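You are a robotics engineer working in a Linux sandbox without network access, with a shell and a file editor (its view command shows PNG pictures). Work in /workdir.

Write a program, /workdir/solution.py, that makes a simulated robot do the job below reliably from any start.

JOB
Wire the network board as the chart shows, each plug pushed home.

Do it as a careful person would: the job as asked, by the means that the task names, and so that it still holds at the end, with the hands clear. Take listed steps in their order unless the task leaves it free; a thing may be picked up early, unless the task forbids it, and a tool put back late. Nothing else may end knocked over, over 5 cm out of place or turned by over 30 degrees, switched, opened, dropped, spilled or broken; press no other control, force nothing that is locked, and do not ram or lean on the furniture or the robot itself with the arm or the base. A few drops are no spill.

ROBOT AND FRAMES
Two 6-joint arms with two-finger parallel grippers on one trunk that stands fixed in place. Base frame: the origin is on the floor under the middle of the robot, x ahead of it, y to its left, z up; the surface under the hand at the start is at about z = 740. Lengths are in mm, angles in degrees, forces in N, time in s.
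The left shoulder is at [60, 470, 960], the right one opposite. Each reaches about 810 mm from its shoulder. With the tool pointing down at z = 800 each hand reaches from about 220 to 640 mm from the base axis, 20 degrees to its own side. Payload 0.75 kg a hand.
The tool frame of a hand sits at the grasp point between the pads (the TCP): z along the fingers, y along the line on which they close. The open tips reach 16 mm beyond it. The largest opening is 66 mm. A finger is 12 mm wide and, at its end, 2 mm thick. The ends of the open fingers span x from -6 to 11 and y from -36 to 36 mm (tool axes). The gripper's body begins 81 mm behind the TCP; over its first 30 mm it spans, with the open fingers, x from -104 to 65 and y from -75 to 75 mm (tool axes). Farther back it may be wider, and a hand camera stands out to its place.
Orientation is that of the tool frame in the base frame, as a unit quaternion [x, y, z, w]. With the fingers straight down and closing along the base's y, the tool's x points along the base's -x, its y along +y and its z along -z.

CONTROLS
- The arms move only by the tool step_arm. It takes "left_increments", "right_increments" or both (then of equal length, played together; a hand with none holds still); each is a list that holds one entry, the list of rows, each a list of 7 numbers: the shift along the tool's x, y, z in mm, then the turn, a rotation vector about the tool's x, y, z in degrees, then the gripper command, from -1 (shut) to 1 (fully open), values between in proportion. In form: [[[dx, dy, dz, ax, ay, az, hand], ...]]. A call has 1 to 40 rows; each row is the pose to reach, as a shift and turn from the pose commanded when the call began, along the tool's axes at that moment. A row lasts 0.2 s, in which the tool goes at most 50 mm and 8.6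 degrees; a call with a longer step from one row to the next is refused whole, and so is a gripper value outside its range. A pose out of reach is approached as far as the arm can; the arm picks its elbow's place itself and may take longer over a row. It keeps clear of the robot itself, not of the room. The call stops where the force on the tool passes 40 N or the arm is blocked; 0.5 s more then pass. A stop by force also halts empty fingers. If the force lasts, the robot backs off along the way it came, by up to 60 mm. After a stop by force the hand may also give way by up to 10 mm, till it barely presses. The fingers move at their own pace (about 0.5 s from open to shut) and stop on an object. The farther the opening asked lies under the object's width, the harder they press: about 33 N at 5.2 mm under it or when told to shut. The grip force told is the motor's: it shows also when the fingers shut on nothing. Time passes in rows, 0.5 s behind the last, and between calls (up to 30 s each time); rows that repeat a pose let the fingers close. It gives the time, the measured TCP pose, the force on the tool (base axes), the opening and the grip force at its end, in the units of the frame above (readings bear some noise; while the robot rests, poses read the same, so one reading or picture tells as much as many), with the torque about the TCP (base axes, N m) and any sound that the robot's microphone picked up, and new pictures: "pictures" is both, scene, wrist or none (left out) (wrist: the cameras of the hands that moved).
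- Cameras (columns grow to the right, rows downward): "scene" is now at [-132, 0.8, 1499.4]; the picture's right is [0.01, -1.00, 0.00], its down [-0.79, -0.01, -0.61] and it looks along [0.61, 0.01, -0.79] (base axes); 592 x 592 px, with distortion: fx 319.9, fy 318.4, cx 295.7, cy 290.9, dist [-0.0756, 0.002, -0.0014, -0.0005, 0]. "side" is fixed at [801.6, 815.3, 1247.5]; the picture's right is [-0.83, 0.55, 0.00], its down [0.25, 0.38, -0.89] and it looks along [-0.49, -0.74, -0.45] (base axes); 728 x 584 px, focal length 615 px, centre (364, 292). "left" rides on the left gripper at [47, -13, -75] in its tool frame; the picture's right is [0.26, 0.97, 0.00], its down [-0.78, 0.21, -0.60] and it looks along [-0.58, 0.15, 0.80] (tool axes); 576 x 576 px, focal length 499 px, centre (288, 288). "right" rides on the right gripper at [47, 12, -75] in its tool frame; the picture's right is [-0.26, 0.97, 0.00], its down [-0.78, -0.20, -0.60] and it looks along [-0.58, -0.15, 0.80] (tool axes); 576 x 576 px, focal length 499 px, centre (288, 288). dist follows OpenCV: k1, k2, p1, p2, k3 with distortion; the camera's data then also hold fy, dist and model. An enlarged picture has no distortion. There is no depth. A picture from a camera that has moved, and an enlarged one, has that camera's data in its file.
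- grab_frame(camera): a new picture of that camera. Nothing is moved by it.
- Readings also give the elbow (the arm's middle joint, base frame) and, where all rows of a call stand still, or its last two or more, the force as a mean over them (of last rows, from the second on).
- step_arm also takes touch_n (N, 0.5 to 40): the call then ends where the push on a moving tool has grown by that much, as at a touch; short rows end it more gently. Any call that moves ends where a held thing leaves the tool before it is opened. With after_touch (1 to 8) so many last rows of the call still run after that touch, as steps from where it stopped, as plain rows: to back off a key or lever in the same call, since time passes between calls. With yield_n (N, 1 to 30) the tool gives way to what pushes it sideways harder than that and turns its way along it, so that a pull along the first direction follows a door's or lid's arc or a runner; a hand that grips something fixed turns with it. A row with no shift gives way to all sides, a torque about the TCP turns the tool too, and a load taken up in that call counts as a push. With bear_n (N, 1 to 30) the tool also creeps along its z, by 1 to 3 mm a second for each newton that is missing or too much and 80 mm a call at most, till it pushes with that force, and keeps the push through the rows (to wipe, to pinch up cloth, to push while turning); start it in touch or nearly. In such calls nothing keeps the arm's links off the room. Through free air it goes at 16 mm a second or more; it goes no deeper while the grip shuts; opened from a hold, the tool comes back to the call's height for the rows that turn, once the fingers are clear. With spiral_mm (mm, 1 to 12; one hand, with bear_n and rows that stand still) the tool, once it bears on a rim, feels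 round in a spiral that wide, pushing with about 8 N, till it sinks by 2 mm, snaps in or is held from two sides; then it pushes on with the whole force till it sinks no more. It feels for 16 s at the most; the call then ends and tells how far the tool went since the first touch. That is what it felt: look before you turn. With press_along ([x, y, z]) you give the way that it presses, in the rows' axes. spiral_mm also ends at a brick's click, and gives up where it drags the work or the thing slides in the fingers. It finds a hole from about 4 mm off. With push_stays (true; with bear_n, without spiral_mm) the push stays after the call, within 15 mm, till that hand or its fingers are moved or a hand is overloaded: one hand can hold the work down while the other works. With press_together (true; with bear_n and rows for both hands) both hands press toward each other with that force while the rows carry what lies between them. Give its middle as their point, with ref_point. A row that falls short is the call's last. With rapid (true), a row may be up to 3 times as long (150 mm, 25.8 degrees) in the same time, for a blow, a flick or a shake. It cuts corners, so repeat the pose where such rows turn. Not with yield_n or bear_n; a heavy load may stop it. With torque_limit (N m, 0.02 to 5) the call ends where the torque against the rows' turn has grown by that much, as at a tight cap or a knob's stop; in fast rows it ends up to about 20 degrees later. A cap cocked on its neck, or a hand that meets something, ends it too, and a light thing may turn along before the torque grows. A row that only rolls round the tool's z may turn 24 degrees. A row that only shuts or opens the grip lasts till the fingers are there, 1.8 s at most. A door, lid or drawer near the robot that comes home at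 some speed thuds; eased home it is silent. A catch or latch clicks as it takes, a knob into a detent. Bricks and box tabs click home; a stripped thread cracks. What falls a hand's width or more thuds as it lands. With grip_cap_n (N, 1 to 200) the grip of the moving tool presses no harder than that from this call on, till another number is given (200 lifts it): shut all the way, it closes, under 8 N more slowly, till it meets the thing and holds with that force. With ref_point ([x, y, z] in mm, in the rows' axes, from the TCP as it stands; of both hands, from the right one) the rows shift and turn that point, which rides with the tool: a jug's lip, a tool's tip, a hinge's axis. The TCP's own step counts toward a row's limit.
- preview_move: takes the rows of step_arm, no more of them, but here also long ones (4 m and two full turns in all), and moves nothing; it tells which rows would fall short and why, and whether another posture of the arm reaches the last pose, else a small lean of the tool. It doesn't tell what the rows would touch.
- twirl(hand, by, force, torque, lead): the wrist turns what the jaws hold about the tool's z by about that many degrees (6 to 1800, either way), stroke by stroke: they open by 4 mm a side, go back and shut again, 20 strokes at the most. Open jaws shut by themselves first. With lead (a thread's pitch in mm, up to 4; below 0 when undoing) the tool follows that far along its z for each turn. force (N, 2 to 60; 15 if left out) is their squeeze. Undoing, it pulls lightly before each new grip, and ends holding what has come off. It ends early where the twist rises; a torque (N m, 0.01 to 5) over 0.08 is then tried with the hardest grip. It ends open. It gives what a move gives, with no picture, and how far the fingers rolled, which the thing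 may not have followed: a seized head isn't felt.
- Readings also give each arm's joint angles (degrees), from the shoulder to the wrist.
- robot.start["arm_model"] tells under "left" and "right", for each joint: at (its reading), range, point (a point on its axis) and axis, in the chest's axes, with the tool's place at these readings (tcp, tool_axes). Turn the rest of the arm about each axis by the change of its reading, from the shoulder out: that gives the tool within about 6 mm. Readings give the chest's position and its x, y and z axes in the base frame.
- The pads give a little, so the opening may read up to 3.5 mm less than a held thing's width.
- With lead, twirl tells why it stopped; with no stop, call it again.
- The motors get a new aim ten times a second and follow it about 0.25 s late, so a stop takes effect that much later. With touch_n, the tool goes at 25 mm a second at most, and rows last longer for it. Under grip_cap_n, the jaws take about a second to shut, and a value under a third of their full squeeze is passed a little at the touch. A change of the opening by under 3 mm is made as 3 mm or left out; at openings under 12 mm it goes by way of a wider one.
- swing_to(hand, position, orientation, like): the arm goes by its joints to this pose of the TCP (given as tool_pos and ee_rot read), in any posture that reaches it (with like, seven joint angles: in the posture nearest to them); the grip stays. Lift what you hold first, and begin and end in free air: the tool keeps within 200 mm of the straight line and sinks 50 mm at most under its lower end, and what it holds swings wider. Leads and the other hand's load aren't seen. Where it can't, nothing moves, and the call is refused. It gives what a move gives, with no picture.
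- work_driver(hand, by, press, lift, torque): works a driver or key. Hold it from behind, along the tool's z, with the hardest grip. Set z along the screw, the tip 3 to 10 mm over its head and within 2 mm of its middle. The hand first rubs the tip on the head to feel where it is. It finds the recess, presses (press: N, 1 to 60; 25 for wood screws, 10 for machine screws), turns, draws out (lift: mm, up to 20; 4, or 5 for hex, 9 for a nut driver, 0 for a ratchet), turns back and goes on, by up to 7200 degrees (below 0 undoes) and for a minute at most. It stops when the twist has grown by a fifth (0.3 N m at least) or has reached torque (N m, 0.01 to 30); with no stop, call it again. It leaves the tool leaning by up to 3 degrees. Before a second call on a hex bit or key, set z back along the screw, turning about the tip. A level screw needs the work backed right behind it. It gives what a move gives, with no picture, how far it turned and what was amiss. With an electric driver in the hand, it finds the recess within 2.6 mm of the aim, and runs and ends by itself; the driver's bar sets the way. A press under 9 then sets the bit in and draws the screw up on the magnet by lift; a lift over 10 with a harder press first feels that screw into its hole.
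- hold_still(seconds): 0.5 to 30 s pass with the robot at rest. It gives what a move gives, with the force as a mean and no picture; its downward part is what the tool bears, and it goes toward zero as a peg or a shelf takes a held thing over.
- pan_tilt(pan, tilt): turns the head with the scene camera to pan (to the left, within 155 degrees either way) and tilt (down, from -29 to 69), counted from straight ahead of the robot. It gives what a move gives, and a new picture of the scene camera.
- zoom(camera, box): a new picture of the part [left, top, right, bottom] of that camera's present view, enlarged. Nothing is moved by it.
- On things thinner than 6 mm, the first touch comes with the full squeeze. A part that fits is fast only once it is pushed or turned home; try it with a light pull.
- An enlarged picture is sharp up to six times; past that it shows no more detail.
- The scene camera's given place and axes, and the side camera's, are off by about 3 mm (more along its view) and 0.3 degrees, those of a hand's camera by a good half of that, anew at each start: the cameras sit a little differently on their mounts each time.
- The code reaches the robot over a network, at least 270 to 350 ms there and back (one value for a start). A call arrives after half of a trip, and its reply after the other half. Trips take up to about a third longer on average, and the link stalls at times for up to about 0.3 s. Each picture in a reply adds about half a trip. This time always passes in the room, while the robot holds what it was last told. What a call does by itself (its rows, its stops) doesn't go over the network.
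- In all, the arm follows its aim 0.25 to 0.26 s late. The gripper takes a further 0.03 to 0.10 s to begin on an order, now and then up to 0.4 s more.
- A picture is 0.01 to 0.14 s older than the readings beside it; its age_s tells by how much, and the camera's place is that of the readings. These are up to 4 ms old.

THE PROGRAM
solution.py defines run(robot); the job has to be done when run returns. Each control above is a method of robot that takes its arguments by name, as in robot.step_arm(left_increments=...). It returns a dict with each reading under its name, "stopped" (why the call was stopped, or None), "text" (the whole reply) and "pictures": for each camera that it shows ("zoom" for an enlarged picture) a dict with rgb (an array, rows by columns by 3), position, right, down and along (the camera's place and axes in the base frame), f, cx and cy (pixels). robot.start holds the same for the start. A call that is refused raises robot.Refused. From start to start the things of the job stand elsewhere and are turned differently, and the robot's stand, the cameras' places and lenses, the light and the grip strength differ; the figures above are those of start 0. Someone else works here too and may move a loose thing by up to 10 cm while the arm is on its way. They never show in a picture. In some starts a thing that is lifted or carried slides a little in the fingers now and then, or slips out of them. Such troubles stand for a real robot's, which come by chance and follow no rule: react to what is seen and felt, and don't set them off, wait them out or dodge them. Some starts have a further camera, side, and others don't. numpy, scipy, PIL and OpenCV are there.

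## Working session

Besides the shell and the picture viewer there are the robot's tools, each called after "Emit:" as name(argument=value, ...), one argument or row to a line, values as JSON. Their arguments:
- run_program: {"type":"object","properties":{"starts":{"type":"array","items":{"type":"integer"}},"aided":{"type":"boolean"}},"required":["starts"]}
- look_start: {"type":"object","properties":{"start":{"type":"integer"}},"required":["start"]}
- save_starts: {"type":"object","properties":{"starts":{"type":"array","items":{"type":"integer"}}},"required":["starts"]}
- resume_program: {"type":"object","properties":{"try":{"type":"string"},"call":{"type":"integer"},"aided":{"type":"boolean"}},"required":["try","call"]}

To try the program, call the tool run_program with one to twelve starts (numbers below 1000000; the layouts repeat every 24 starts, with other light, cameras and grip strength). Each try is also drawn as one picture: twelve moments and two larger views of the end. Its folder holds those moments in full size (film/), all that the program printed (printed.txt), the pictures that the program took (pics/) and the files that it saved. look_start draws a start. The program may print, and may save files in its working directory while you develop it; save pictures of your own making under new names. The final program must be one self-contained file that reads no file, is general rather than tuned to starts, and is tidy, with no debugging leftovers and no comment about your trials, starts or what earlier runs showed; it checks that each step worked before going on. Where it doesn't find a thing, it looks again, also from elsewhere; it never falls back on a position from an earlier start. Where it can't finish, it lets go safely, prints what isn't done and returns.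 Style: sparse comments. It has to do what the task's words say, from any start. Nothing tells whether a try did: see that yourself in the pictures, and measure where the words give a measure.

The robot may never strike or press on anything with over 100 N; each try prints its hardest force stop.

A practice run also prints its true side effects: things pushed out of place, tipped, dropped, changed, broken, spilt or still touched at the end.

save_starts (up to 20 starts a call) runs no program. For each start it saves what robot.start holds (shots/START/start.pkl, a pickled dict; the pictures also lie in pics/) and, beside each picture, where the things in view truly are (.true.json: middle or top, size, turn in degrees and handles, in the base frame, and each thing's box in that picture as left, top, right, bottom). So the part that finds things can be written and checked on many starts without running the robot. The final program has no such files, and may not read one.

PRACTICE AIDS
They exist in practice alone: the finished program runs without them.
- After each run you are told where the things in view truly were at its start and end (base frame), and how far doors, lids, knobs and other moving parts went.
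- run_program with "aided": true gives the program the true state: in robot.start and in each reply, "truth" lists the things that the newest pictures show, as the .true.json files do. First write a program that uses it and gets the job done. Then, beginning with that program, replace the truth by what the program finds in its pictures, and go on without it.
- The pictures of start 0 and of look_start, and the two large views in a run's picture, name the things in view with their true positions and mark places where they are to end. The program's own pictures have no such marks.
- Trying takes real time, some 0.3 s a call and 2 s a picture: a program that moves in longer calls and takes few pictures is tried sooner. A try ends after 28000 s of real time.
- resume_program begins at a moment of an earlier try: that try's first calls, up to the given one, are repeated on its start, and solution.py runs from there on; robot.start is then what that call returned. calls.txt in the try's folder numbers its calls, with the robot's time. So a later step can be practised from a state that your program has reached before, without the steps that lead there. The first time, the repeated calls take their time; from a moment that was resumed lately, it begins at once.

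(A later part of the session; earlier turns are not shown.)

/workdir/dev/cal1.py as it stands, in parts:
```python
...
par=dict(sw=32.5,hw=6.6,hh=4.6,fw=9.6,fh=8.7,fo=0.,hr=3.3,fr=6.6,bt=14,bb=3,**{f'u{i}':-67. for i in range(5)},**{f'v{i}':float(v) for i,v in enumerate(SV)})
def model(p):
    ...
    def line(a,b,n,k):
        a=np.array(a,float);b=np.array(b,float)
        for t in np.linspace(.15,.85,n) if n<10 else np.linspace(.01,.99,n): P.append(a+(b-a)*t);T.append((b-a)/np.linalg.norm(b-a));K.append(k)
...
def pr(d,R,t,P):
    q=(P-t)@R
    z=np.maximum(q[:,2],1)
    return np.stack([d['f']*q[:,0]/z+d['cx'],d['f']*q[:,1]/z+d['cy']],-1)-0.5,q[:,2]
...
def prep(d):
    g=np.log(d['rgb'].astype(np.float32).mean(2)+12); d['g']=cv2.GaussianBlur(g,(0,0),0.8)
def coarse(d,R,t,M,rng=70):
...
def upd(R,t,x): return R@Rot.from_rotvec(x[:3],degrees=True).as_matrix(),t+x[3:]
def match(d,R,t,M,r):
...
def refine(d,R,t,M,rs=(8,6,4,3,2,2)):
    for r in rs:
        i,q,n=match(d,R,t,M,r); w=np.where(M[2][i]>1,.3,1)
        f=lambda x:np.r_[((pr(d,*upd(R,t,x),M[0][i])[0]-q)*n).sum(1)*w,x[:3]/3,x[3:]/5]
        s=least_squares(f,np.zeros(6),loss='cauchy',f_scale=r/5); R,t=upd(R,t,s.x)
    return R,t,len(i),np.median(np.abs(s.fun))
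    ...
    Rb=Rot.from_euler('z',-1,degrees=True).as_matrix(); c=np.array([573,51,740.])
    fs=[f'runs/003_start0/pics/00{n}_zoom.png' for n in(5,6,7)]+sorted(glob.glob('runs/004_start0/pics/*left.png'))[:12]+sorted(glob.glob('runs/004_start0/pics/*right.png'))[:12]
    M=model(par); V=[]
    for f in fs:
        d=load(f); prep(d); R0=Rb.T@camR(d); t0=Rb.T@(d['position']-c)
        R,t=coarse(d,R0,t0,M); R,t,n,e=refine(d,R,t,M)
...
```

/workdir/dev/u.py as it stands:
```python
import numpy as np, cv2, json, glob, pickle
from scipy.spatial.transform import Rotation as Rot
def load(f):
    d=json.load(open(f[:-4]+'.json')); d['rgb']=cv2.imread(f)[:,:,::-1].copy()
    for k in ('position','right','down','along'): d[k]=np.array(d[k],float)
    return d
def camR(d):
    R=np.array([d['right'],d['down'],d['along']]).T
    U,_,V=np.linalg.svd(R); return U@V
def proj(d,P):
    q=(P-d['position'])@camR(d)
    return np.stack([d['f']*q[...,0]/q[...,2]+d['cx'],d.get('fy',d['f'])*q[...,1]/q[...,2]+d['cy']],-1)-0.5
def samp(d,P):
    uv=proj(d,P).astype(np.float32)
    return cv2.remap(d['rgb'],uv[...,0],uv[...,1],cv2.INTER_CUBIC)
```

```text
10 [363.  88. 870.] 15.5 [364.3, 94.7, 870.6] [-0.25, 0.931, 0.072, 0.255] F [-1.9, 5.7, 0.6] op 66.0 0.1 [63.1, 32.8, 0.0, 84.5, -33.1, 68.6, 107.0]
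11 [390. 166. 940.] 18.2 [387.5, 163.8, 930.4] [0.046, 0.999, 0.003, -0.008] F [-0.3, 0.6, -4.1] op 66.0 0.0 [43.0, 21.3, 0.0, 85.7, 0.3, 73.9, 37.5]
12 [336. 121. 850.] 21.4 [337.8, 122.1, 860.5] [-0.448, 0.855, 0.112, 0.235] F [-3.0, 6.9, 0.9] op 66.0 0.2 [63.1, 33.9, 0.0, 84.5, -27.5, 77.5, 128.3]
13 [390.  56. 820.] 24.5 [390.3, 49.2, 822.9] [0.037, 0.953, -0.019, 0.301] F [0.3, -0.9, 2.3] op 66.0 0.0 [62.2, 35.9, 0.0, 91.4, -46.3, 41.5, 90.3]
14 [405. 225. 820.] 26.9 [405.0, 226.4, 816.0] [0.079, 0.956, 0.119, 0.256] F [2.3, -3.7, -3.3] op 66.0 0.1 [49.1, 23.8, 0.0, 115.3, -51.3, 40.5, 79.7]
17 [ 345. -231.  850.] 33.9 [347.0, -237.7, 851.0] [0.042, 0.965, -0.017, 0.259] F [-2.6, -3.8, 1.6] op 66.0 0.1 [52.4, 9.1, 0.0, 128.9, -48.0, 35.1, 95.8]
18 [ 328. -310.  870.] 36.3 [327.1, -303.7, 867.8] [-0.251, 0.932, 0.072, 0.249] F [2.3, 3.0, -0.8] op 66.0 0.0 [32.2, -8.3, 0.0, 146.8, -2.6, 11.5, 4.4]
19 [ 342. -151.  870.] 39.6 [345.5, -156.5, 870.8] [0.331, 0.906, -0.095, 0.247] F [-1.7, -5.6, 0.4] op 66.0 0.0 [61.3, 25.4, 0.0, 97.5, -32.4, 68.0, 116.7]
20 [ 355. -232.  940.] 42.3 [351.2, -231.4, 931.3] [0.043, 0.999, -0.002, -0.006] F [0.2, 0.0, -2.6] op 66.0 0.0 [39.1, 8.4, 0.0, 104.6, 0.4, 67.7, 43.9]
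21 [ 310. -178.  850.] 45.5 [314.0, -178.3, 858.3] [0.521, 0.814, -0.131, 0.221] F [-2.1, -4.9, 1.0] op 66.0 0.1 [61.2, 26.5, 0.0, 98.1, -25.1, 74.9, 137.2]
22 [ 375. -123.  820.] 48.6 [374.5, -116.6, 823.7] [0.044, 0.952, -0.009, 0.301] F [-0.1, 1.2, 1.7] op 66.0 0.1 [61.1, 28.8, 0.0, 104.8, -50.7, 42.6, 103.7]
23 [ 360. -293.  820.] 51.0 [359.8, -293.7, 817.3] [0.008, 0.959, -0.141, 0.248] F [3.0, 3.5, -2.9] op 66.0 0.0 [48.3, 15.9, 0.0, 129.7, -54.4, 41.1, 93.5]
real 58.76751494407654

start 14: the program ran to its end; ended at 54 s after 25 calls; force stops 0; side effects: none; picture: runs/005_start14/film.png
truly, at the start (base frame, mm): network board middle [599.0, 21.0, 815.0], turned -90.0 degrees; blue network lead middle [450.0, 276.0, 751.0]; network plug middle [408.0, 401.0, 747.0], turned 41.0 degrees; network plug middle [447.0, 409.0, 747.0], turned 35.0 degrees; yellow network lead middle [348.0, 240.0, 750.0]; network plug middle [333.0, 372.0, 747.0], turned 26.0 degrees; network plug middle [373.0, 371.0, 747.0], turned 20.0 degrees; green network lead middle [322.0, 141.0, 752.0]; network plug middle [261.0, 257.0, 747.0], turned 52.0 degrees; network plug middle [298.0, 273.0, 747.0], turned 44.0 degrees; black power lead middle [393.0, -158.0, 743.0]; power plug middle [429.0, -31.0, 745.0], turned -24.0 degrees; power plug middle [466.0, -48.0, 745.0], turned -24.0 degrees; black power lead middle [319.0, -258.0, 745.0]; power plug middle [274.0, -136.0, 745.0], turned 14.0 degrees; power plug middle [313.0, -126.0, 745.0], turned 14.0 degrees
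truly, at the end (base frame, mm): network board middle [599.0, 21.0, 815.0], turned -90.0 degrees; blue network lead middle [450.0, 276.0, 751.0]; network plug middle [408.0, 401.0, 747.0], turned 41.0 degrees; network plug middle [447.0, 409.0, 747.0], turned 35.0 degrees; yellow network lead middle [348.0, 240.0, 750.0]; network plug middle [333.0, 372.0, 747.0], turned 26.0 degrees; network plug middle [373.0, 371.0, 747.0], turned 20.0 degrees; green network lead middle [322.0, 141.0, 752.0]; network plug middle [261.0, 257.0, 747.0], turned 52.0 degrees; network plug middle [298.0, 273.0, 747.0], turned 44.0 degrees; black power lead middle [393.0, -158.0, 743.0]; power plug middle [429.0, -31.0, 745.0], turned -24.0 degrees; power plug middle [466.0, -48.0, 745.0], turned -24.0 degrees; black power lead middle [319.0, -258.0, 745.0]; power plug middle [274.0, -136.0, 745.0], turned 14.0 degrees; power plug middle [313.0, -126.0, 745.0], turned 14.0 degrees
8 [439. 221. 850.] 9.1 [439.1, 227.5, 848.8] [-0.001, 0.966, 0.006, 0.26] F [-3.1, 4.2, 1.6] op 65.9 0.0 [41.2, 18.4, 0.0, 114.5, -41.4, 30.7, 74.3]
9 [429. 301. 870.] 11.5 [432.0, 295.4, 866.8] [0.293, 0.921, -0.083, 0.242] F [3.9, -2.0, -3.1] op 65.9 0.1 [21.6, 7.7, 0.0, 126.4, 23.8, 18.6, -34.5]
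10 [429. 141. 870.] 14.7 [428.3, 147.0, 874.6] [-0.29, 0.92, 0.08, 0.253] F [-3.9, 5.3, 0.1] op 65.9 0.1 [53.3, 31.9, 0.0, 85.2, -33.8, 66.1, 103.2]
11 [449. 221. 940.] 17.3 [445.9, 219.1, 930.7] [-0.001, 1.0, -0.001, -0.008] F [-1.4, 0.9, -2.4] op 65.9 0.1 [32.8, 23.4, 0.0, 82.3, 0.6, 75.1, 32.7]
12 [399. 171. 850.] 20.4 [403.5, 171.4, 859.0] [-0.482, 0.836, 0.123, 0.232] F [-2.9, 4.7, 1.5] op 65.9 0.0 [53.0, 34.2, 0.0, 84.4, -29.2, 75.3, 124.0]
13 [459. 111. 820.] 23.4 [460.0, 107.1, 824.0] [-0.007, 0.952, -0.005, 0.306] F [0.7, -0.8, 1.7] op 65.9 0.0 [51.9, 35.4, 0.0, 92.2, -47.1, 38.4, 86.9]
14 [459. 281. 820.] 25.8 [458.0, 282.0, 812.6] [0.037, 0.959, 0.132, 0.247] F [5.0, -3.7, -4.6] op 65.9 0.1 [37.9, 25.5, 0.0, 112.8, -51.2, 38.1, 73.9]
17 [ 439. -179.  850.] 33.0 [439.0, -183.2, 850.9] [-0.001, 0.966, -0.007, 0.257] F [-4.1, -4.3, 2.3] op 65.9 0.1 [46.0, 22.6, 0.0, 106.7, -38.5, 36.0, 74.5]
18 [ 429. -259.  870.] 35.4 [431.0, -252.9, 865.8] [-0.289, 0.922, 0.081, 0.245] F [3.6, 3.4, -2.1] op 65.9 0.0 [28.7, 10.3, 0.0, 122.9, 11.6, 17.5, -16.3]
19 [429. -99. 870.] 38.6 [429.6, -105.0, 874.8] [0.288, 0.921, -0.078, 0.251] F [-3.9, -6.0, 0.5] op 65.9 0.1 [55.9, 38.2, 0.0, 73.7, -32.3, 71.6, 102.0]
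20 [ 449. -179.  940.] 41.2 [444.0, -178.4, 928.6] [0.005, 1.0, -0.006, -0.008] F [-0.1, -0.2, -3.2] op 65.9 0.0 [37.2, 28.2, 0.0, 74.9, 0.0, 78.1, 37.7]
21 [ 399. -129.  850.] 44.3 [403.4, -128.7, 860.8] [0.481, 0.838, -0.12, 0.228] F [-3.8, -5.4, 1.3] op 65.9 0.0 [55.7, 40.1, 0.0, 72.9, -27.6, 80.9, 123.1]
22 [459. -69. 820.] 47.3 [458.5, -63.4, 823.7] [0.003, 0.953, 0.004, 0.304] F [0.5, 1.7, 1.9] op 65.9 0.0 [55.1, 40.9, 0.0, 81.6, -42.9, 43.9, 83.6]
23 [ 459. -239.  820.] 49.6 [457.5, -239.7, 813.3] [-0.034, 0.959, -0.13, 0.25] F [3.8, 3.9, -4.0] op 65.9 0.2 [42.7, 28.8, 0.0, 106.3, -48.1, 42.4, 74.4]
real 56.36298751831055

start 17: the program ran to its end; ended at 55 s after 25 calls; force stops 0; side effects: none; picture: runs/005_start17/film.png
truly, at the start (base frame, mm): network board middle [584.0, -7.0, 815.0], turned -94.0 degrees; blue network lead middle [432.0, 281.0, 751.0]; network plug middle [447.0, 412.0, 747.0], turned 16.0 degrees; network plug middle [486.0, 403.0, 747.0], turned 11.0 degrees; yellow network lead middle [335.0, 272.0, 747.0]; network plug middle [340.0, 404.0, 748.0], turned 20.0 degrees; network plug middle [379.0, 397.0, 747.0], turned 8.0 degrees; green network lead middle [290.0, 270.0, 755.0]; network plug middle [258.0, 398.0, 747.0], turned 37.0 degrees; network plug middle [298.0, 403.0, 747.0], turned 15.0 degrees; black power lead middle [346.0, -278.0, 744.0]; power plug middle [324.0, -148.0, 745.0], turned 0.0 degrees; power plug middle [364.0, -148.0, 745.0], turned 1.0 degrees; black power lead middle [266.0, -237.0, 743.0]; power plug middle [253.0, -108.0, 745.0], turned 0.0 degrees; power plug middle [293.0, -107.0, 745.0], turned 0.0 degrees
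truly, at the end (base frame, mm): network board middle [584.0, -7.0, 815.0], turned -94.0 degrees; blue network lead middle [432.0, 281.0, 751.0]; network plug middle [447.0, 412.0, 747.0], turned 16.0 degrees; network plug middle [486.0, 403.0, 747.0], turned 11.0 degrees; yellow network lead middle [335.0, 272.0, 747.0]; network plug middle [340.0, 404.0, 748.0], turned 20.0 degrees; network plug middle [379.0, 397.0, 747.0], turned 8.0 degrees; green network lead middle [290.0, 270.0, 755.0]; network plug middle [258.0, 398.0, 747.0], turned 37.0 degrees; network plug middle [298.0, 403.0, 747.0], turned 15.0 degrees; black power lead middle [346.0, -278.0, 744.0]; power plug middle [324.0, -148.0, 745.0], turned 0.0 degrees; power plug middle [364.0, -148.0, 745.0], turned 1.0 degrees; black power lead middle [266.0, -237.0, 743.0]; power plug middle [253.0, -108.0, 745.0], turned 0.0 degrees; power plug middle [293.0, -107.0, 745.0], turned 0.0 degrees
8 [438. 204. 850.] 9.6 [435.4, 210.1, 848.1] [0.033, 0.965, -0.002, 0.26] F [-2.7, 3.1, 1.8] op 66.0 0.0 [42.9, 19.2, 0.0, 113.4, -40.5, 29.9, 71.4]
9 [434. 284. 870.] 12.1 [433.9, 277.4, 865.5] [0.324, 0.911, -0.091, 0.238] F [3.7, -2.2, -2.0] op 66.0 0.2 [23.2, 9.5, 0.0, 124.0, 25.8, 19.9, -38.4]
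10 [423. 125. 870.] 15.3 [425.4, 130.3, 874.4] [-0.259, 0.929, 0.07, 0.256] F [-3.7, 5.3, 0.4] op 66.0 0.1 [54.7, 32.7, 0.0, 83.9, -34.0, 65.1, 100.9]
11 [448. 203. 940.] 17.9 [443.8, 200.7, 932.4] [0.035, 0.999, 0.0, -0.007] F [-2.7, 1.2, -1.8] op 66.0 0.2 [34.9, 25.0, 0.0, 79.5, 0.4, 76.3, 30.8]
12 [395. 157. 850.] 21.1 [399.3, 158.1, 857.2] [-0.455, 0.851, 0.116, 0.235] F [-2.5, 5.4, 1.0] op 66.0 0.1 [54.5, 34.7, 0.0, 83.7, -29.7, 74.5, 122.1]
13 [451.  93. 820.] 24.0 [451.0, 86.0, 823.4] [0.033, 0.953, -0.013, 0.302] F [-0.2, -0.4, 2.2] op 66.0 0.0 [53.6, 36.3, 0.0, 90.5, -45.4, 37.7, 82.6]
14 [462. 262. 820.] 26.4 [460.6, 264.5, 810.4] [0.066, 0.957, 0.119, 0.255] F [4.4, -4.1, -2.9] op 66.0 0.1 [39.2, 26.4, 0.0, 111.8, -52.4, 36.3, 73.0]
17 [ 410. -195.  850.] 33.4 [412.5, -201.0, 849.7] [0.034, 0.966, -0.013, 0.257] F [-3.5, -4.6, 0.5] op 66.0 0.1 [47.6, 18.9, 0.0, 113.2, -41.8, 36.3, 83.4]
18 [ 395. -274.  870.] 35.8 [396.2, -268.1, 867.8] [-0.258, 0.932, 0.071, 0.245] F [4.0, 3.9, -3.1] op 66.0 0.0 [30.8, 4.4, 0.0, 130.9, 1.2, 15.2, -1.2]
19 [ 406. -115.  870.] 39.0 [405.9, -120.4, 873.6] [0.32, 0.909, -0.089, 0.252] F [-4.1, -7.3, 1.2] op 66.0 0.1 [57.3, 34.8, 0.0, 80.3, -32.6, 71.6, 108.5]
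20 [ 420. -196.  940.] 41.6 [416.2, -195.4, 928.6] [0.037, 0.999, -0.003, -0.01] F [-1.7, 0.1, -3.3] op 66.0 0.1 [37.4, 21.9, 0.0, 85.2, 0.6, 74.1, 41.3]
21 [ 374. -143.  850.] 44.8 [378.7, -142.1, 860.0] [0.512, 0.82, -0.127, 0.223] F [-3.8, -6.3, 0.7] op 66.0 0.1 [56.8, 36.6, 0.0, 79.6, -26.2, 80.2, 129.0]
22 [438. -87. 820.] 47.8 [437.9, -81.2, 824.0] [0.037, 0.952, -0.003, 0.303] F [0.7, 1.3, 1.0] op 66.0 0.0 [56.4, 37.6, 0.0, 88.0, -45.2, 44.4, 91.2]
23 [ 426. -257.  820.] 50.3 [425.8, -258.2, 813.5] [-0.002, 0.958, -0.141, 0.248] F [4.5, 4.0, -4.0] op 66.0 0.1 [44.4, 25.1, 0.0, 113.6, -50.2, 43.1, 82.5]
real 58.26480054855347

start 19: the program ran to its end; ended at 54 s after 25 calls; force stops 0; side effects: none; picture: runs/005_start19/film.png
truly, at the start (base frame, mm): network board middle [579.0, -26.0, 815.0], turned -96.0 degrees; blue network lead middle [408.0, 243.0, 751.0]; network plug middle [407.0, 375.0, 747.0], turned 23.0 degrees; network plug middle [446.0, 371.0, 747.0], turned 18.0 degrees; yellow network lead middle [342.0, 207.0, 752.0]; network plug middle [331.0, 338.0, 747.0], turned 29.0 degrees; network plug middle [370.0, 338.0, 747.0], turned 22.0 degrees; green network lead middle [275.0, 216.0, 751.0]; network plug middle [240.0, 343.0, 748.0], turned 38.0 degrees; network plug middle [280.0, 349.0, 747.0], turned 31.0 degrees; black power lead middle [339.0, -278.0, 744.0]; power plug middle [323.0, -148.0, 745.0], turned 0.0 degrees; power plug middle [363.0, -148.0, 745.0], turned 0.0 degrees; black power lead middle [249.0, -291.0, 743.0]; power plug middle [250.0, -160.0, 745.0], turned -7.0 degrees; power plug middle [290.0, -165.0, 745.0], turned -6.0 degrees
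truly, at the end (base frame, mm): network board middle [579.0, -26.0, 815.0], turned -96.0 degrees; blue network lead middle [408.0, 243.0, 751.0]; network plug middle [407.0, 375.0, 747.0], turned 23.0 degrees; network plug middle [446.0, 371.0, 747.0], turned 18.0 degrees; yellow network lead middle [342.0, 207.0, 752.0]; network plug middle [331.0, 338.0, 747.0], turned 29.0 degrees; network plug middle [370.0, 338.0, 747.0], turned 22.0 degrees; green network lead middle [275.0, 216.0, 751.0]; network plug middle [240.0, 343.0, 748.0], turned 38.0 degrees; network plug middle [280.0, 349.0, 747.0], turned 31.0 degrees; black power lead middle [339.0, -278.0, 744.0]; power plug middle [323.0, -148.0, 745.0], turned 0.0 degrees; power plug middle [363.0, -148.0, 745.0], turned 0.0 degrees; black power lead middle [249.0, -291.0, 743.0]; power plug middle [250.0, -160.0, 745.0], turned -7.0 degrees; power plug middle [290.0, -165.0, 745.0], turned -6.0 degrees
8 [441. 190. 850.] 9.6 [440.8, 191.6, 845.7] [0.052, 0.965, -0.009, 0.259] F [-3.7, 4.0, 2.0] op 65.9 0.0 [43.8, 21.4, 0.0, 110.1, -38.7, 30.0, 68.4]
9 [439. 270. 870.] 12.0 [442.3, 266.0, 868.6] [0.338, 0.905, -0.094, 0.24] F [4.4, -2.6, -1.2] op 65.9 0.1 [24.0, 10.9, 0.0, 121.2, 25.0, 21.1, -38.2]
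10 [422. 111. 870.] 15.2 [422.8, 117.9, 874.5] [-0.24, 0.934, 0.068, 0.255] F [-2.8, 5.6, 1.1] op 65.9 0.1 [55.7, 33.7, 0.0, 82.0, -33.8, 65.6, 99.1]
11 [451. 189. 940.] 17.7 [445.1, 185.9, 933.4] [0.052, 0.999, -0.004, -0.005] F [-3.3, 2.9, -1.9] op 65.9 0.1 [36.1, 26.5, 0.0, 76.7, 0.7, 77.0, 29.9]
12 [396. 144. 850.] 20.9 [400.4, 146.6, 854.0] [-0.438, 0.86, 0.116, 0.234] F [-3.3, 5.5, 0.7] op 65.9 0.0 [55.2, 36.5, 0.0, 81.2, -29.6, 75.0, 120.3]
13 [449.  78. 820.] 23.9 [452.5, 71.9, 825.2] [0.045, 0.951, -0.022, 0.307] F [0.0, -1.6, 1.8] op 65.9 0.1 [54.3, 37.4, 0.0, 88.2, -45.2, 37.5, 81.5]
14 [467. 247. 820.] 26.2 [463.4, 249.5, 813.0] [0.085, 0.956, 0.118, 0.254] F [3.8, -2.3, -2.7] op 65.9 0.0 [40.3, 27.3, 0.0, 109.2, -50.3, 37.3, 69.7]
17 [ 399. -208.  850.] 33.1 [400.2, -210.0, 850.8] [0.047, 0.965, -0.019, 0.258] F [-3.3, -3.3, 2.1] op 65.9 0.0 [48.4, 17.1, 0.0, 116.2, -43.2, 36.8, 87.0]
18 [ 381. -287.  870.] 35.6 [382.3, -283.3, 866.7] [-0.241, 0.935, 0.068, 0.25] F [2.5, 3.1, -2.7] op 65.9 0.1 [30.2, 1.5, 0.0, 135.3, -0.8, 13.2, 1.9]
19 [ 397. -128.  870.] 38.8 [401.0, -133.8, 875.3] [0.338, 0.904, -0.091, 0.247] F [-2.7, -4.9, 1.3] op 65.9 0.1 [56.7, 32.7, 0.0, 83.5, -32.0, 71.2, 110.2]
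20 [ 409. -209.  940.] 41.4 [405.7, -206.9, 928.6] [0.056, 0.998, -0.005, -0.011] F [0.5, 0.1, -3.3] op 65.9 0.0 [37.1, 19.1, 0.0, 89.5, 0.4, 72.7, 43.4]
21 [ 364. -154.  850.] 44.5 [366.3, -156.4, 860.1] [0.526, 0.811, -0.131, 0.219] F [-1.7, -5.1, 1.1] op 65.9 0.1 [56.8, 33.8, 0.0, 84.6, -25.7, 78.9, 131.6]
22 [ 430. -101.  820.] 47.5 [430.2, -94.4, 822.8] [0.053, 0.951, -0.013, 0.305] F [-1.0, -0.4, 1.0] op 65.9 0.0 [56.7, 36.1, 0.0, 91.3, -46.9, 44.9, 94.9]
23 [ 413. -270.  820.] 49.9 [416.8, -271.8, 813.3] [0.018, 0.958, -0.143, 0.246] F [2.6, 3.2, -3.3] op 65.9 0.1 [44.0, 23.6, 0.0, 116.7, -50.9, 42.9, 85.5]
real 56.81359338760376

start 21: the program ran to its end; ended at 56 s after 25 calls; force stops 0; side effects: none; picture: runs/005_start21/film.png
truly, at the start (base frame, mm): network board middle [551.0, -83.0, 815.0], turned -91.0 degrees; blue network lead middle [427.0, 202.0, 751.0]; network plug middle [397.0, 331.0, 747.0], turned 36.0 degrees; network plug middle [437.0, 335.0, 747.0], turned 30.0 degrees; yellow network lead middle [279.0, 154.0, 750.0]; network plug middle [279.0, 286.0, 748.0], turned 22.0 degrees; network plug middle [318.0, 282.0, 747.0], turned 16.0 degrees; green network lead middle [227.0, 133.0, 750.0]; network plug middle [189.0, 260.0, 748.0], turned 39.0 degrees; network plug middle [229.0, 267.0, 747.0], turned 33.0 degrees; black power lead middle [287.0, -328.0, 743.0]; power plug middle [274.0, -198.0, 745.0], turned 1.0 degrees; power plug middle [314.0, -198.0, 745.0], turned 0.0 degrees; black power lead middle [231.0, -256.0, 743.0]; power plug middle [185.0, -133.0, 745.0], turned 15.0 degrees; power plug middle [224.0, -123.0, 745.0], turned 15.0 degrees
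truly, at the end (base frame, mm): network board middle [551.0, -83.0, 815.0], turned -91.0 degrees; blue network lead middle [427.0, 202.0, 751.0]; network plug middle [397.0, 331.0, 747.0], turned 36.0 degrees; network plug middle [437.0, 335.0, 747.0], turned 30.0 degrees; yellow network lead middle [279.0, 154.0, 750.0]; network plug middle [279.0, 286.0, 748.0], turned 22.0 degrees; network plug middle [318.0, 282.0, 747.0], turned 16.0 degrees; green network lead middle [227.0, 133.0, 750.0]; network plug middle [189.0, 260.0, 748.0], turned 39.0 degrees; network plug middle [229.0, 267.0, 747.0], turned 33.0 degrees; black power lead middle [287.0, -328.0, 743.0]; power plug middle [274.0, -198.0, 745.0], turned 1.0 degrees; power plug middle [314.0, -198.0, 745.0], turned 0.0 degrees; black power lead middle [231.0, -256.0, 743.0]; power plug middle [185.0, -133.0, 745.0], turned 15.0 degrees; power plug middle [224.0, -123.0, 745.0], turned 15.0 degrees
8 [395. 120. 850.] 10.2 [393.3, 126.0, 847.2] [0.012, 0.966, 0.004, 0.256] F [-2.6, 5.0, 1.1] op 65.9 0.0 [55.8, 25.0, 0.0, 103.3, -38.8, 40.9, 81.9]
9 [386. 200. 870.] 12.6 [385.6, 194.7, 866.9] [0.299, 0.918, -0.081, 0.247] F [3.6, -3.9, -1.6] op 65.9 0.0 [41.4, 9.6, 0.0, 123.9, -9.0, 16.8, 13.3]
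10 [383.  40. 870.] 15.9 [384.7, 43.8, 872.0] [-0.28, 0.923, 0.077, 0.253] F [-4.4, 9.5, 0.5] op 65.9 0.0 [63.6, 44.5, 0.0, 62.7, -31.0, 79.0, 105.1]
11 [405. 120. 940.] 18.5 [402.0, 120.5, 927.9] [0.005, 1.0, 0.003, -0.008] F [1.4, -2.3, -2.4] op 65.9 0.0 [45.4, 29.4, 0.0, 73.0, 0.5, 78.5, 44.7]
12 [354.  70. 850.] 21.7 [356.9, 69.6, 862.7] [-0.476, 0.841, 0.119, 0.227] F [-3.3, 6.7, -0.3] op 65.9 0.0 [63.3, 45.5, 0.0, 62.3, -25.3, 88.5, 126.6]
13 [413.   9. 820.] 24.7 [410.9, 5.6, 816.8] [0.007, 0.953, -0.002, 0.302] F [3.3, -5.7, 0.0] op 65.9 0.2 [63.0, 45.9, 0.0, 73.1, -40.9, 50.7, 85.7]
14 [416. 179. 820.] 27.1 [416.8, 181.0, 817.1] [0.041, 0.958, 0.126, 0.254] F [2.4, -4.7, -2.8] op 65.9 0.1 [52.3, 30.1, 0.0, 103.0, -45.3, 48.1, 78.9]
17 [ 388. -280.  850.] 34.0 [386.0, -283.7, 850.8] [0.007, 0.966, -0.007, 0.259] F [-2.9, -2.0, 2.0] op 65.9 0.0 [40.0, 7.5, 0.0, 131.4, -49.1, 26.3, 82.7]
18 [ 376. -360.  870.] 36.5 [378.5, -355.1, 868.3] [-0.282, 0.923, 0.082, 0.248] F [4.2, 2.3, -1.3] op 65.9 0.1 [13.6, -3.5, 0.0, 141.3, 38.5, 17.3, -55.0]
19 [ 379. -200.  870.] 39.8 [379.4, -206.5, 870.7] [0.296, 0.918, -0.087, 0.248] F [-3.0, -5.5, 0.5] op 65.9 0.0 [53.7, 20.6, 0.0, 105.6, -35.8, 59.9, 109.5]
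20 [ 398. -280.  940.] 42.4 [393.9, -278.6, 933.1] [0.012, 1.0, -0.002, -0.007] F [-1.0, -1.1, -2.3] op 65.9 0.1 [29.7, 9.8, 0.0, 102.3, 0.3, 68.7, 31.0]
21 [ 348. -229.  850.] 45.6 [352.6, -229.6, 856.0] [0.49, 0.832, -0.122, 0.23] F [-2.2, -3.8, 0.3] op 65.9 0.0 [53.6, 22.4, 0.0, 105.9, -30.3, 67.2, 130.4]
22 [ 409. -171.  820.] 48.6 [410.1, -165.2, 824.1] [0.009, 0.953, 0.001, 0.303] F [-0.4, 1.1, 2.2] op 65.9 0.1 [52.5, 25.0, 0.0, 112.0, -56.6, 33.4, 99.6]
23 [ 406. -341.  820.] 51.0 [405.4, -341.6, 813.5] [-0.024, 0.959, -0.13, 0.251] F [3.0, 2.5, -3.4] op 65.9 0.0 [35.3, 15.9, 0.0, 130.7, -62.7, 32.3, 86.5]
real 57.29491877555847

start 22: the program ran to its end; ended at 56 s after 25 calls; force stops 0; side effects: none; picture: runs/005_start22/film.png
truly, at the start (base frame, mm): network board middle [631.0, 67.0, 815.0], turned -92.0 degrees; blue network lead middle [462.0, 277.0, 744.0]; network plug middle [478.0, 409.0, 747.0], turned 10.0 degrees; network plug middle [517.0, 399.0, 747.0], turned 5.0 degrees; yellow network lead middle [379.0, 281.0, 749.0]; network plug middle [389.0, 414.0, 747.0], turned -19.0 degrees; network plug middle [428.0, 405.0, 747.0], turned 9.0 degrees; green network lead middle [371.0, 245.0, 756.0]; network plug middle [305.0, 359.0, 747.0], turned 50.0 degrees; network plug middle [342.0, 375.0, 748.0], turned 78.0 degrees; black power lead middle [387.0, -278.0, 743.0]; power plug middle [373.0, -148.0, 745.0], turned 0.0 degrees; power plug middle [413.0, -148.0, 745.0], turned 0.0 degrees; black power lead middle [358.0, -137.0, 743.0]; power plug middle [304.0, -18.0, 745.0], turned 19.0 degrees; power plug middle [342.0, -5.0, 745.0], turned 19.0 degrees
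truly, at the end (base frame, mm): network board middle [631.0, 67.0, 815.0], turned -92.0 degrees; blue network lead middle [462.0, 277.0, 744.0]; network plug middle [478.0, 409.0, 747.0], turned 10.0 degrees; network plug middle [517.0, 399.0, 747.0], turned 5.0 degrees; yellow network lead middle [379.0, 281.0, 749.0]; network plug middle [389.0, 414.0, 747.0], turned -19.0 degrees; network plug middle [428.0, 405.0, 747.0], turned 9.0 degrees; green network lead middle [371.0, 245.0, 756.0]; network plug middle [305.0, 359.0, 747.0], turned 50.0 degrees; network plug middle [342.0, 375.0, 748.0], turned 78.0 degrees; black power lead middle [387.0, -278.0, 743.0]; power plug middle [373.0, -148.0, 745.0], turned 0.0 degrees; power plug middle [413.0, -148.0, 745.0], turned 0.0 degrees; black power lead middle [358.0, -137.0, 743.0]; power plug middle [304.0, -18.0, 745.0], turned 19.0 degrees; power plug middle [342.0, -5.0, 745.0], turned 19.0 degrees
8 [478. 272. 850.] 9.4 [477.0, 279.9, 848.3] [0.014, 0.966, 0.002, 0.257] F [-4.1, 2.9, 0.7] op 65.9 0.2 [30.8, 18.3, 0.0, 114.7, -36.1, 25.2, 59.0]
9 [471. 353. 870.] 11.8 [471.6, 347.4, 866.1] [0.311, 0.915, -0.085, 0.242] F [4.0, -1.4, -1.9] op 65.9 0.0 [10.5, 11.5, 0.0, 120.9, 33.5, 24.5, -54.9]
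10 [465. 193. 870.] 15.1 [465.2, 198.7, 874.5] [-0.274, 0.924, 0.075, 0.254] F [-5.0, 5.4, 0.6] op 65.9 0.0 [45.6, 28.7, 0.0, 90.8, -35.6, 59.2, 97.0]
11 [488. 272. 940.] 17.8 [485.3, 268.9, 938.7] [0.016, 1.0, -0.002, -0.002] F [-6.4, 3.7, -0.3] op 65.9 0.1 [25.2, 24.6, 0.0, 78.8, 0.3, 76.8, 23.3]
12 [436. 224. 850.] 21.0 [440.2, 226.7, 850.2] [-0.47, 0.843, 0.125, 0.228] F [-4.2, 4.3, 0.7] op 65.9 0.1 [45.1, 32.0, 0.0, 90.1, -31.7, 68.6, 117.9]
13 [494. 162. 820.] 24.0 [495.7, 156.1, 825.1] [0.014, 0.952, -0.009, 0.306] F [0.5, -0.9, 2.0] op 65.9 0.0 [44.0, 33.0, 0.0, 96.6, -47.9, 31.3, 80.0]
14 [500. 332. 820.] 26.4 [499.4, 333.3, 810.5] [0.053, 0.959, 0.123, 0.25] F [4.4, -2.2, -3.4] op 65.9 0.1 [27.6, 26.1, 0.0, 112.2, -53.2, 31.2, 65.3]
17 [ 464. -127.  850.] 34.0 [466.2, -133.9, 848.8] [0.017, 0.966, -0.009, 0.257] F [-4.4, -5.1, 0.8] op 65.9 0.2 [48.0, 31.4, 0.0, 91.5, -34.6, 42.8, 72.7]
18 [ 451. -207.  870.] 36.5 [450.5, -200.6, 865.6] [-0.273, 0.928, 0.074, 0.245] F [4.3, 4.1, -1.8] op 65.9 0.1 [35.0, 16.9, 0.0, 112.6, -2.7, 21.0, 4.4]
19 [457. -47. 870.] 39.7 [459.1, -52.1, 875.5] [0.305, 0.915, -0.081, 0.251] F [-6.3, -10.2, -0.2] op 65.9 0.1 [56.4, 53.5, 0.0, 44.8, -30.7, 84.2, 97.0]
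20 [ 474. -128.  940.] 42.3 [470.5, -125.5, 926.2] [0.018, 1.0, -0.006, -0.01] F [-1.8, -0.9, -3.4] op 65.9 0.0 [39.9, 40.8, 0.0, 53.4, 0.3, 87.0, 41.9]
21 [426. -76. 850.] 45.5 [430.7, -76.6, 863.1] [0.5, 0.827, -0.124, 0.225] F [-6.5, -10.3, 0.5] op 65.9 0.1 [56.2, 55.2, 0.0, 43.5, -26.5, 94.8, 119.3]
22 [488. -18. 820.] 48.5 [484.3, -15.8, 807.6] [0.015, 0.955, -0.013, 0.297] F [5.4, 7.4, -2.2] op 65.9 0.1 [56.0, 54.4, 0.0, 57.9, -36.9, 54.5, 76.2]
23 [ 482. -188.  820.] 51.0 [483.5, -187.3, 822.3] [-0.012, 0.959, -0.123, 0.256] F [4.3, 5.2, -2.9] op 65.9 0.1 [45.3, 35.4, 0.0, 91.6, -42.5, 49.3, 71.2]
real 57.17648792266846

start 23: the program ran to its end; ended at 56 s after 25 calls; force stops 0; side effects: none; picture: runs/005_start23/film.png
truly, at the start (base frame, mm): network board middle [583.0, -32.0, 815.0], turned -89.0 degrees; blue network lead middle [405.0, 259.0, 751.0]; network plug middle [431.0, 388.0, 747.0], turned 11.0 degrees; network plug middle [469.0, 376.0, 747.0], turned 6.0 degrees; yellow network lead middle [338.0, 273.0, 751.0]; network plug middle [342.0, 405.0, 747.0], turned 20.0 degrees; network plug middle [382.0, 399.0, 747.0], turned 14.0 degrees; green network lead middle [232.0, 240.0, 751.0]; network plug middle [252.0, 371.0, 748.0], turned 14.0 degrees; network plug middle [291.0, 360.0, 747.0], turned 7.0 degrees; black power lead middle [339.0, -278.0, 743.0]; power plug middle [323.0, -148.0, 745.0], turned 0.0 degrees; power plug middle [364.0, -148.0, 745.0], turned 0.0 degrees; black power lead middle [335.0, -319.0, 744.0]; power plug middle [253.0, -218.0, 745.0], turned 34.0 degrees; power plug middle [286.0, -196.0, 745.0], turned 34.0 degrees
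truly, at the end (base frame, mm): network board middle [583.0, -32.0, 815.0], turned -89.0 degrees; blue network lead middle [405.0, 259.0, 751.0]; network plug middle [431.0, 388.0, 747.0], turned 11.0 degrees; network plug middle [469.0, 376.0, 747.0], turned 6.0 degrees; yellow network lead middle [338.0, 273.0, 751.0]; network plug middle [342.0, 405.0, 747.0], turned 20.0 degrees; network plug middle [382.0, 399.0, 747.0], turned 14.0 degrees; green network lead middle [232.0, 240.0, 751.0]; network plug middle [252.0, 371.0, 748.0], turned 14.0 degrees; network plug middle [291.0, 360.0, 747.0], turned 7.0 degrees; black power lead middle [339.0, -278.0, 743.0]; power plug middle [323.0, -148.0, 745.0], turned 0.0 degrees; power plug middle [364.0, -148.0, 745.0], turned 0.0 degrees; black power lead middle [335.0, -319.0, 744.0]; power plug middle [253.0, -218.0, 745.0], turned 34.0 degrees; power plug middle [286.0, -196.0, 745.0], turned 34.0 degrees
8 [420. 165. 850.] 10.0 [422.3, 174.8, 846.9] [-0.008, 0.966, 0.01, 0.26] F [-2.6, 3.1, 1.6] op 65.9 0.1 [48.8, 22.6, 0.0, 107.8, -40.5, 37.1, 80.0]
9 [408. 245. 870.] 12.5 [405.8, 236.7, 867.0] [0.282, 0.924, -0.08, 0.243] F [3.6, -3.7, -1.8] op 65.9 0.1 [33.6, 8.2, 0.0, 125.7, 2.7, 16.4, -2.8]
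10 [411.  85. 870.] 15.7 [413.6, 91.7, 872.5] [-0.297, 0.917, 0.081, 0.254] F [-4.4, 6.8, -0.5] op 65.9 0.1 [58.3, 39.2, 0.0, 72.5, -32.3, 73.4, 105.0]
11 [430. 165. 940.] 18.3 [425.5, 163.2, 927.6] [-0.01, 1.0, 0.003, -0.01] F [-0.7, -0.1, -2.9] op 65.9 0.1 [39.8, 27.2, 0.0, 76.7, 0.5, 77.2, 40.9]
12 [380. 114. 850.] 21.5 [385.3, 114.8, 862.5] [-0.493, 0.831, 0.124, 0.227] F [-4.8, 7.0, -0.3] op 65.9 0.1 [58.1, 40.8, 0.0, 71.2, -26.5, 83.6, 126.1]
13 [441.  56. 820.] 24.5 [440.8, 49.1, 824.4] [-0.012, 0.953, -0.005, 0.303] F [0.8, -1.7, 1.5] op 65.9 0.2 [57.8, 41.3, 0.0, 80.7, -42.7, 45.9, 86.4]
14 [438. 226. 820.] 27.0 [437.5, 226.4, 812.9] [0.028, 0.959, 0.133, 0.25] F [3.7, -5.0, -3.5] op 65.9 0.0 [46.1, 28.4, 0.0, 107.3, -47.7, 44.4, 77.8]
17 [ 427. -235.  850.] 34.1 [425.0, -240.4, 853.5] [-0.008, 0.967, -0.002, 0.256] F [-4.3, -3.0, 2.1] op 65.9 0.0 [40.7, 14.9, 0.0, 118.9, -41.3, 29.2, 73.3]
18 [ 418. -315.  870.] 36.5 [420.3, -307.6, 865.7] [-0.303, 0.917, 0.083, 0.246] F [3.6, 2.3, -2.2] op 65.9 0.1 [20.1, 5.6, 0.0, 130.0, 29.0, 17.5, -42.2]
19 [ 415. -155.  870.] 39.8 [416.8, -160.4, 871.9] [0.283, 0.923, -0.075, 0.251] F [-3.8, -4.9, 1.3] op 65.9 0.1 [53.3, 28.8, 0.0, 91.3, -34.5, 63.0, 104.1]
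20 [ 437. -235.  940.] 42.5 [431.6, -233.5, 932.4] [-0.006, 1.0, -0.005, -0.01] F [-0.5, 0.4, -2.3] op 65.9 0.0 [32.4, 20.0, 0.0, 87.3, 0.1, 74.0, 31.6]
21 [ 386. -185.  850.] 45.7 [390.4, -185.4, 858.6] [0.477, 0.84, -0.118, 0.23] F [-3.0, -5.8, 0.6] op 65.9 0.1 [53.2, 30.6, 0.0, 90.8, -29.6, 72.2, 125.0]
22 [ 445. -124.  820.] 48.8 [446.9, -118.7, 824.4] [-0.005, 0.952, 0.007, 0.307] F [0.5, 1.5, 1.6] op 65.9 0.2 [52.2, 32.6, 0.0, 97.6, -49.9, 36.2, 89.4]
23 [ 448. -294.  820.] 51.2 [445.6, -295.3, 813.5] [-0.042, 0.959, -0.13, 0.25] F [3.8, 3.0, -3.1] op 65.9 0.1 [37.4, 22.9, 0.0, 117.6, -54.4, 36.0, 76.6]
real 58.01576113700867
```

```bash
cd /workdir
cat >> dev/u.py <<'E'
def loadrun(dr):
    L=pickle.load(open(dr+'/log.pkl','rb')); fs={}
    for f in sorted(glob.glob(dr+'/pics/*.png'),key=lambda f:int(f.split('/')[-1].split('_')[0])): fs.setdefault(f[:-4].split('_')[-1],[]).append(f)
    for n,name,kw,d in L:
        for c,p in d['pictures'].items(): p['file']=fs[c].pop(0)
    return L
E
python3 - <<'E'
import sys; sys.path.insert(0,'dev')
from u import *
rows=[];ch=[]
for s in (0,1,4,7,11,12,14,17,19,21,22,23):
    L=loadrun(f'runs/005_start{s}'); b=[t for t in L[0][3]['truth'] if t['name']=='network board'][0]
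    Rb=Rot.from_euler('z',b['yaw']+90,degrees=True).as_matrix(); c=np.array([*b['centre'][:2],740.])
    Z=[load(e[3]['pictures']['zoom']['file']) for e in L if e[1]=='zoom']
    k=1.8; V,W=np.meshgrid(340-np.arange(680*k)/k,65-np.arange(60*k)/k)
    P=np.stack([V*0-68,V,W],-1)@Rb.T+c
    im=np.max([samp(d,P) for d in Z[:-1]],0)
    rows.append(im); z=Z[-1]['rgb']; ch.append(cv2.resize(z,(306,230),interpolation=cv2.INTER_AREA))
a=np.vstack(rows); b=np.vstack([np.hstack(ch[i:i+4]) for i in (0,4,8)])
cv2.imwrite('tmp/m.png',np.vstack([a,b])[:,:,::-1])
E
```

```text
(no output)
```

View /workdir/tmp/m.png

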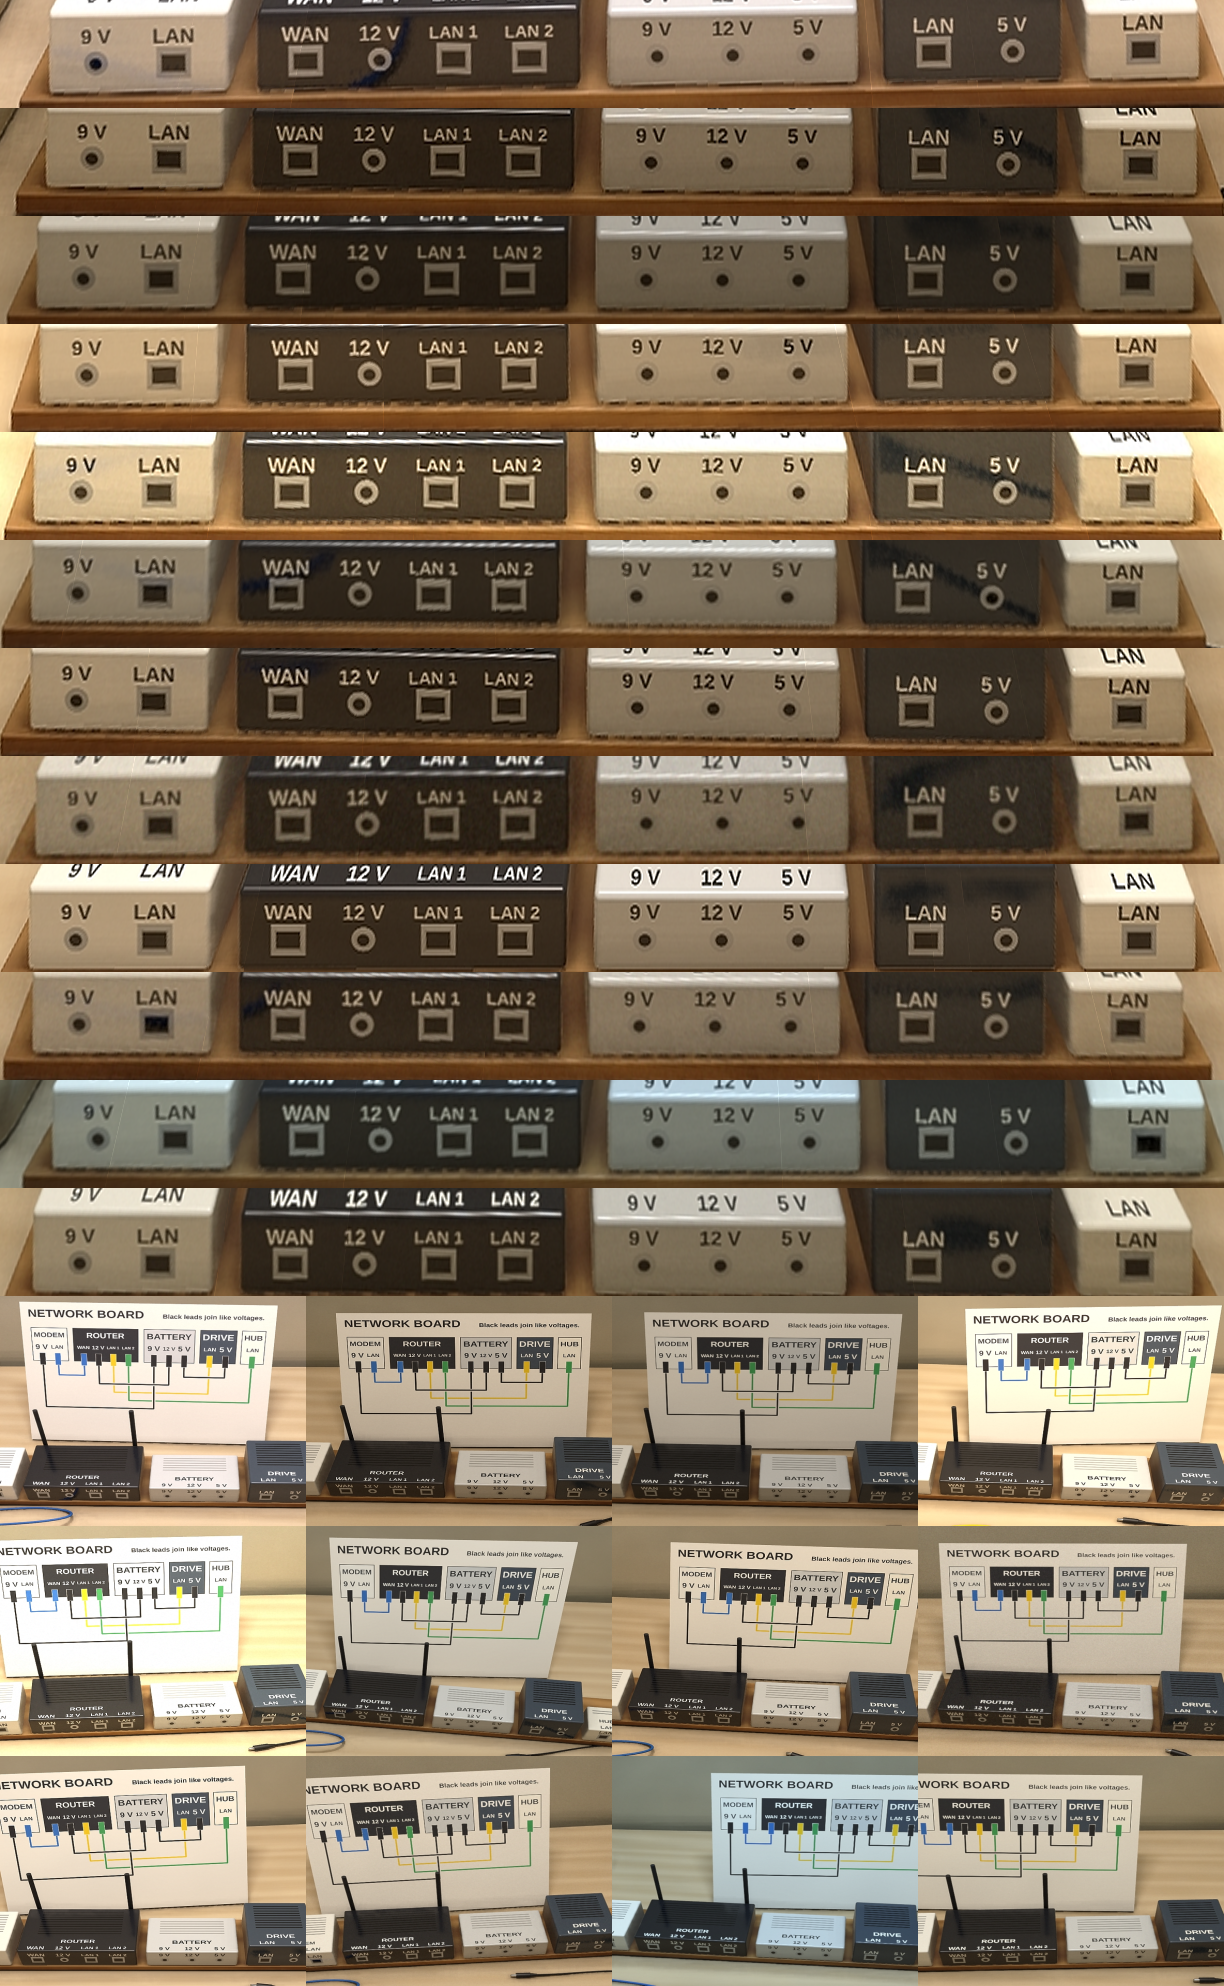

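```bash
cd /workdir
cat > tmp/r.py <<'E'
import sys; sys.path.insert(0,'dev')
from cal1 import *
par.update({f'u{i}':-67.8 for i in range(5)}); par.update({f'v{i}':v for i,v in enumerate([293.2,249.8,177.2,136,94.8,52.7,-18.4,-60.4,-102.4,-172.6,-216.6,-289.6])}); par['sw']=32.3
M=model(par)
Rb=Rot.from_euler('z',-1,degrees=True).as_matrix(); c=np.array([573,51,740.])
D=[load(f'runs/003_start0/pics/00{n}_zoom.png') for n in(5,6,7)]
for d in D: prep(d)
R0=Rb.T@camR(D[1]); t0=Rb.T@(D[1]['position']-c)
mt=[]
for d in D:
    R,t=coarse(d,R0,t0,M,30); R,t,n,e=refine(d,R,t,M); mt.append(match(d,R,t,M,2))
def pl(x):
    Z=Rot.from_euler('z',x[2],degrees=True).as_matrix()
    return upd(Z@R0,Z@t0+[x[0],x[1],0],x[3:])
f=lambda x:np.concatenate([((pr(d,*pl(x),M[0][i])[0]-q)*n).sum(1) for d,(i,q,n) in zip(D,mt)]+[x[3:6]/.1,x[6:]/1])
s=least_squares(f,np.zeros(9),loss='soft_l1',f_scale=.3); print(s.x.round(2),np.median(abs(s.fun))); R,t=pl(s.x)
k=4.4; out=[]
for v0 in(335,15):
    V,U=np.meshgrid(v0-np.arange(350*k)/k,80-np.arange(160*k)/k)
    H=np.select([V>213,V>17,V>-138,V>-252],[60,60,56,84],54)
    ims=[]
    for d in D:
        uv=pr(d,R,t,np.stack([U,V,H],-1).reshape(-1,3))[0].reshape(*U.shape,2).astype(np.float32)
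        ims.append(cv2.remap(d['rgb'],uv[...,0],uv[...,1],cv2.INTER_CUBIC))
    im=np.max(ims,0)
    for v in range(-350,360,10):
        x=int((v0-v)*k); cv2.line(im,(x,690),(x,704),(255,0,0),1); cv2.putText(im,str(v),(x-12,686),0,0.35,(255,0,0))
    for w in range(-70,80,10):
        y=int((80-w)*k); cv2.line(im,(0,y),(10,y),(255,0,0),1); cv2.putText(im,str(w),(12,y+3),0,0.35,(255,0,0))
    out.append(im)
cv2.imwrite('tmp/m.png',np.vstack(out)[:,:,::-1])
E
python3 tmp/r.py
```

```text
[10.61 -2.42 -0.64 -0.89 -0.5   0.04  0.    0.    9.46] 0.2718079545620694
```

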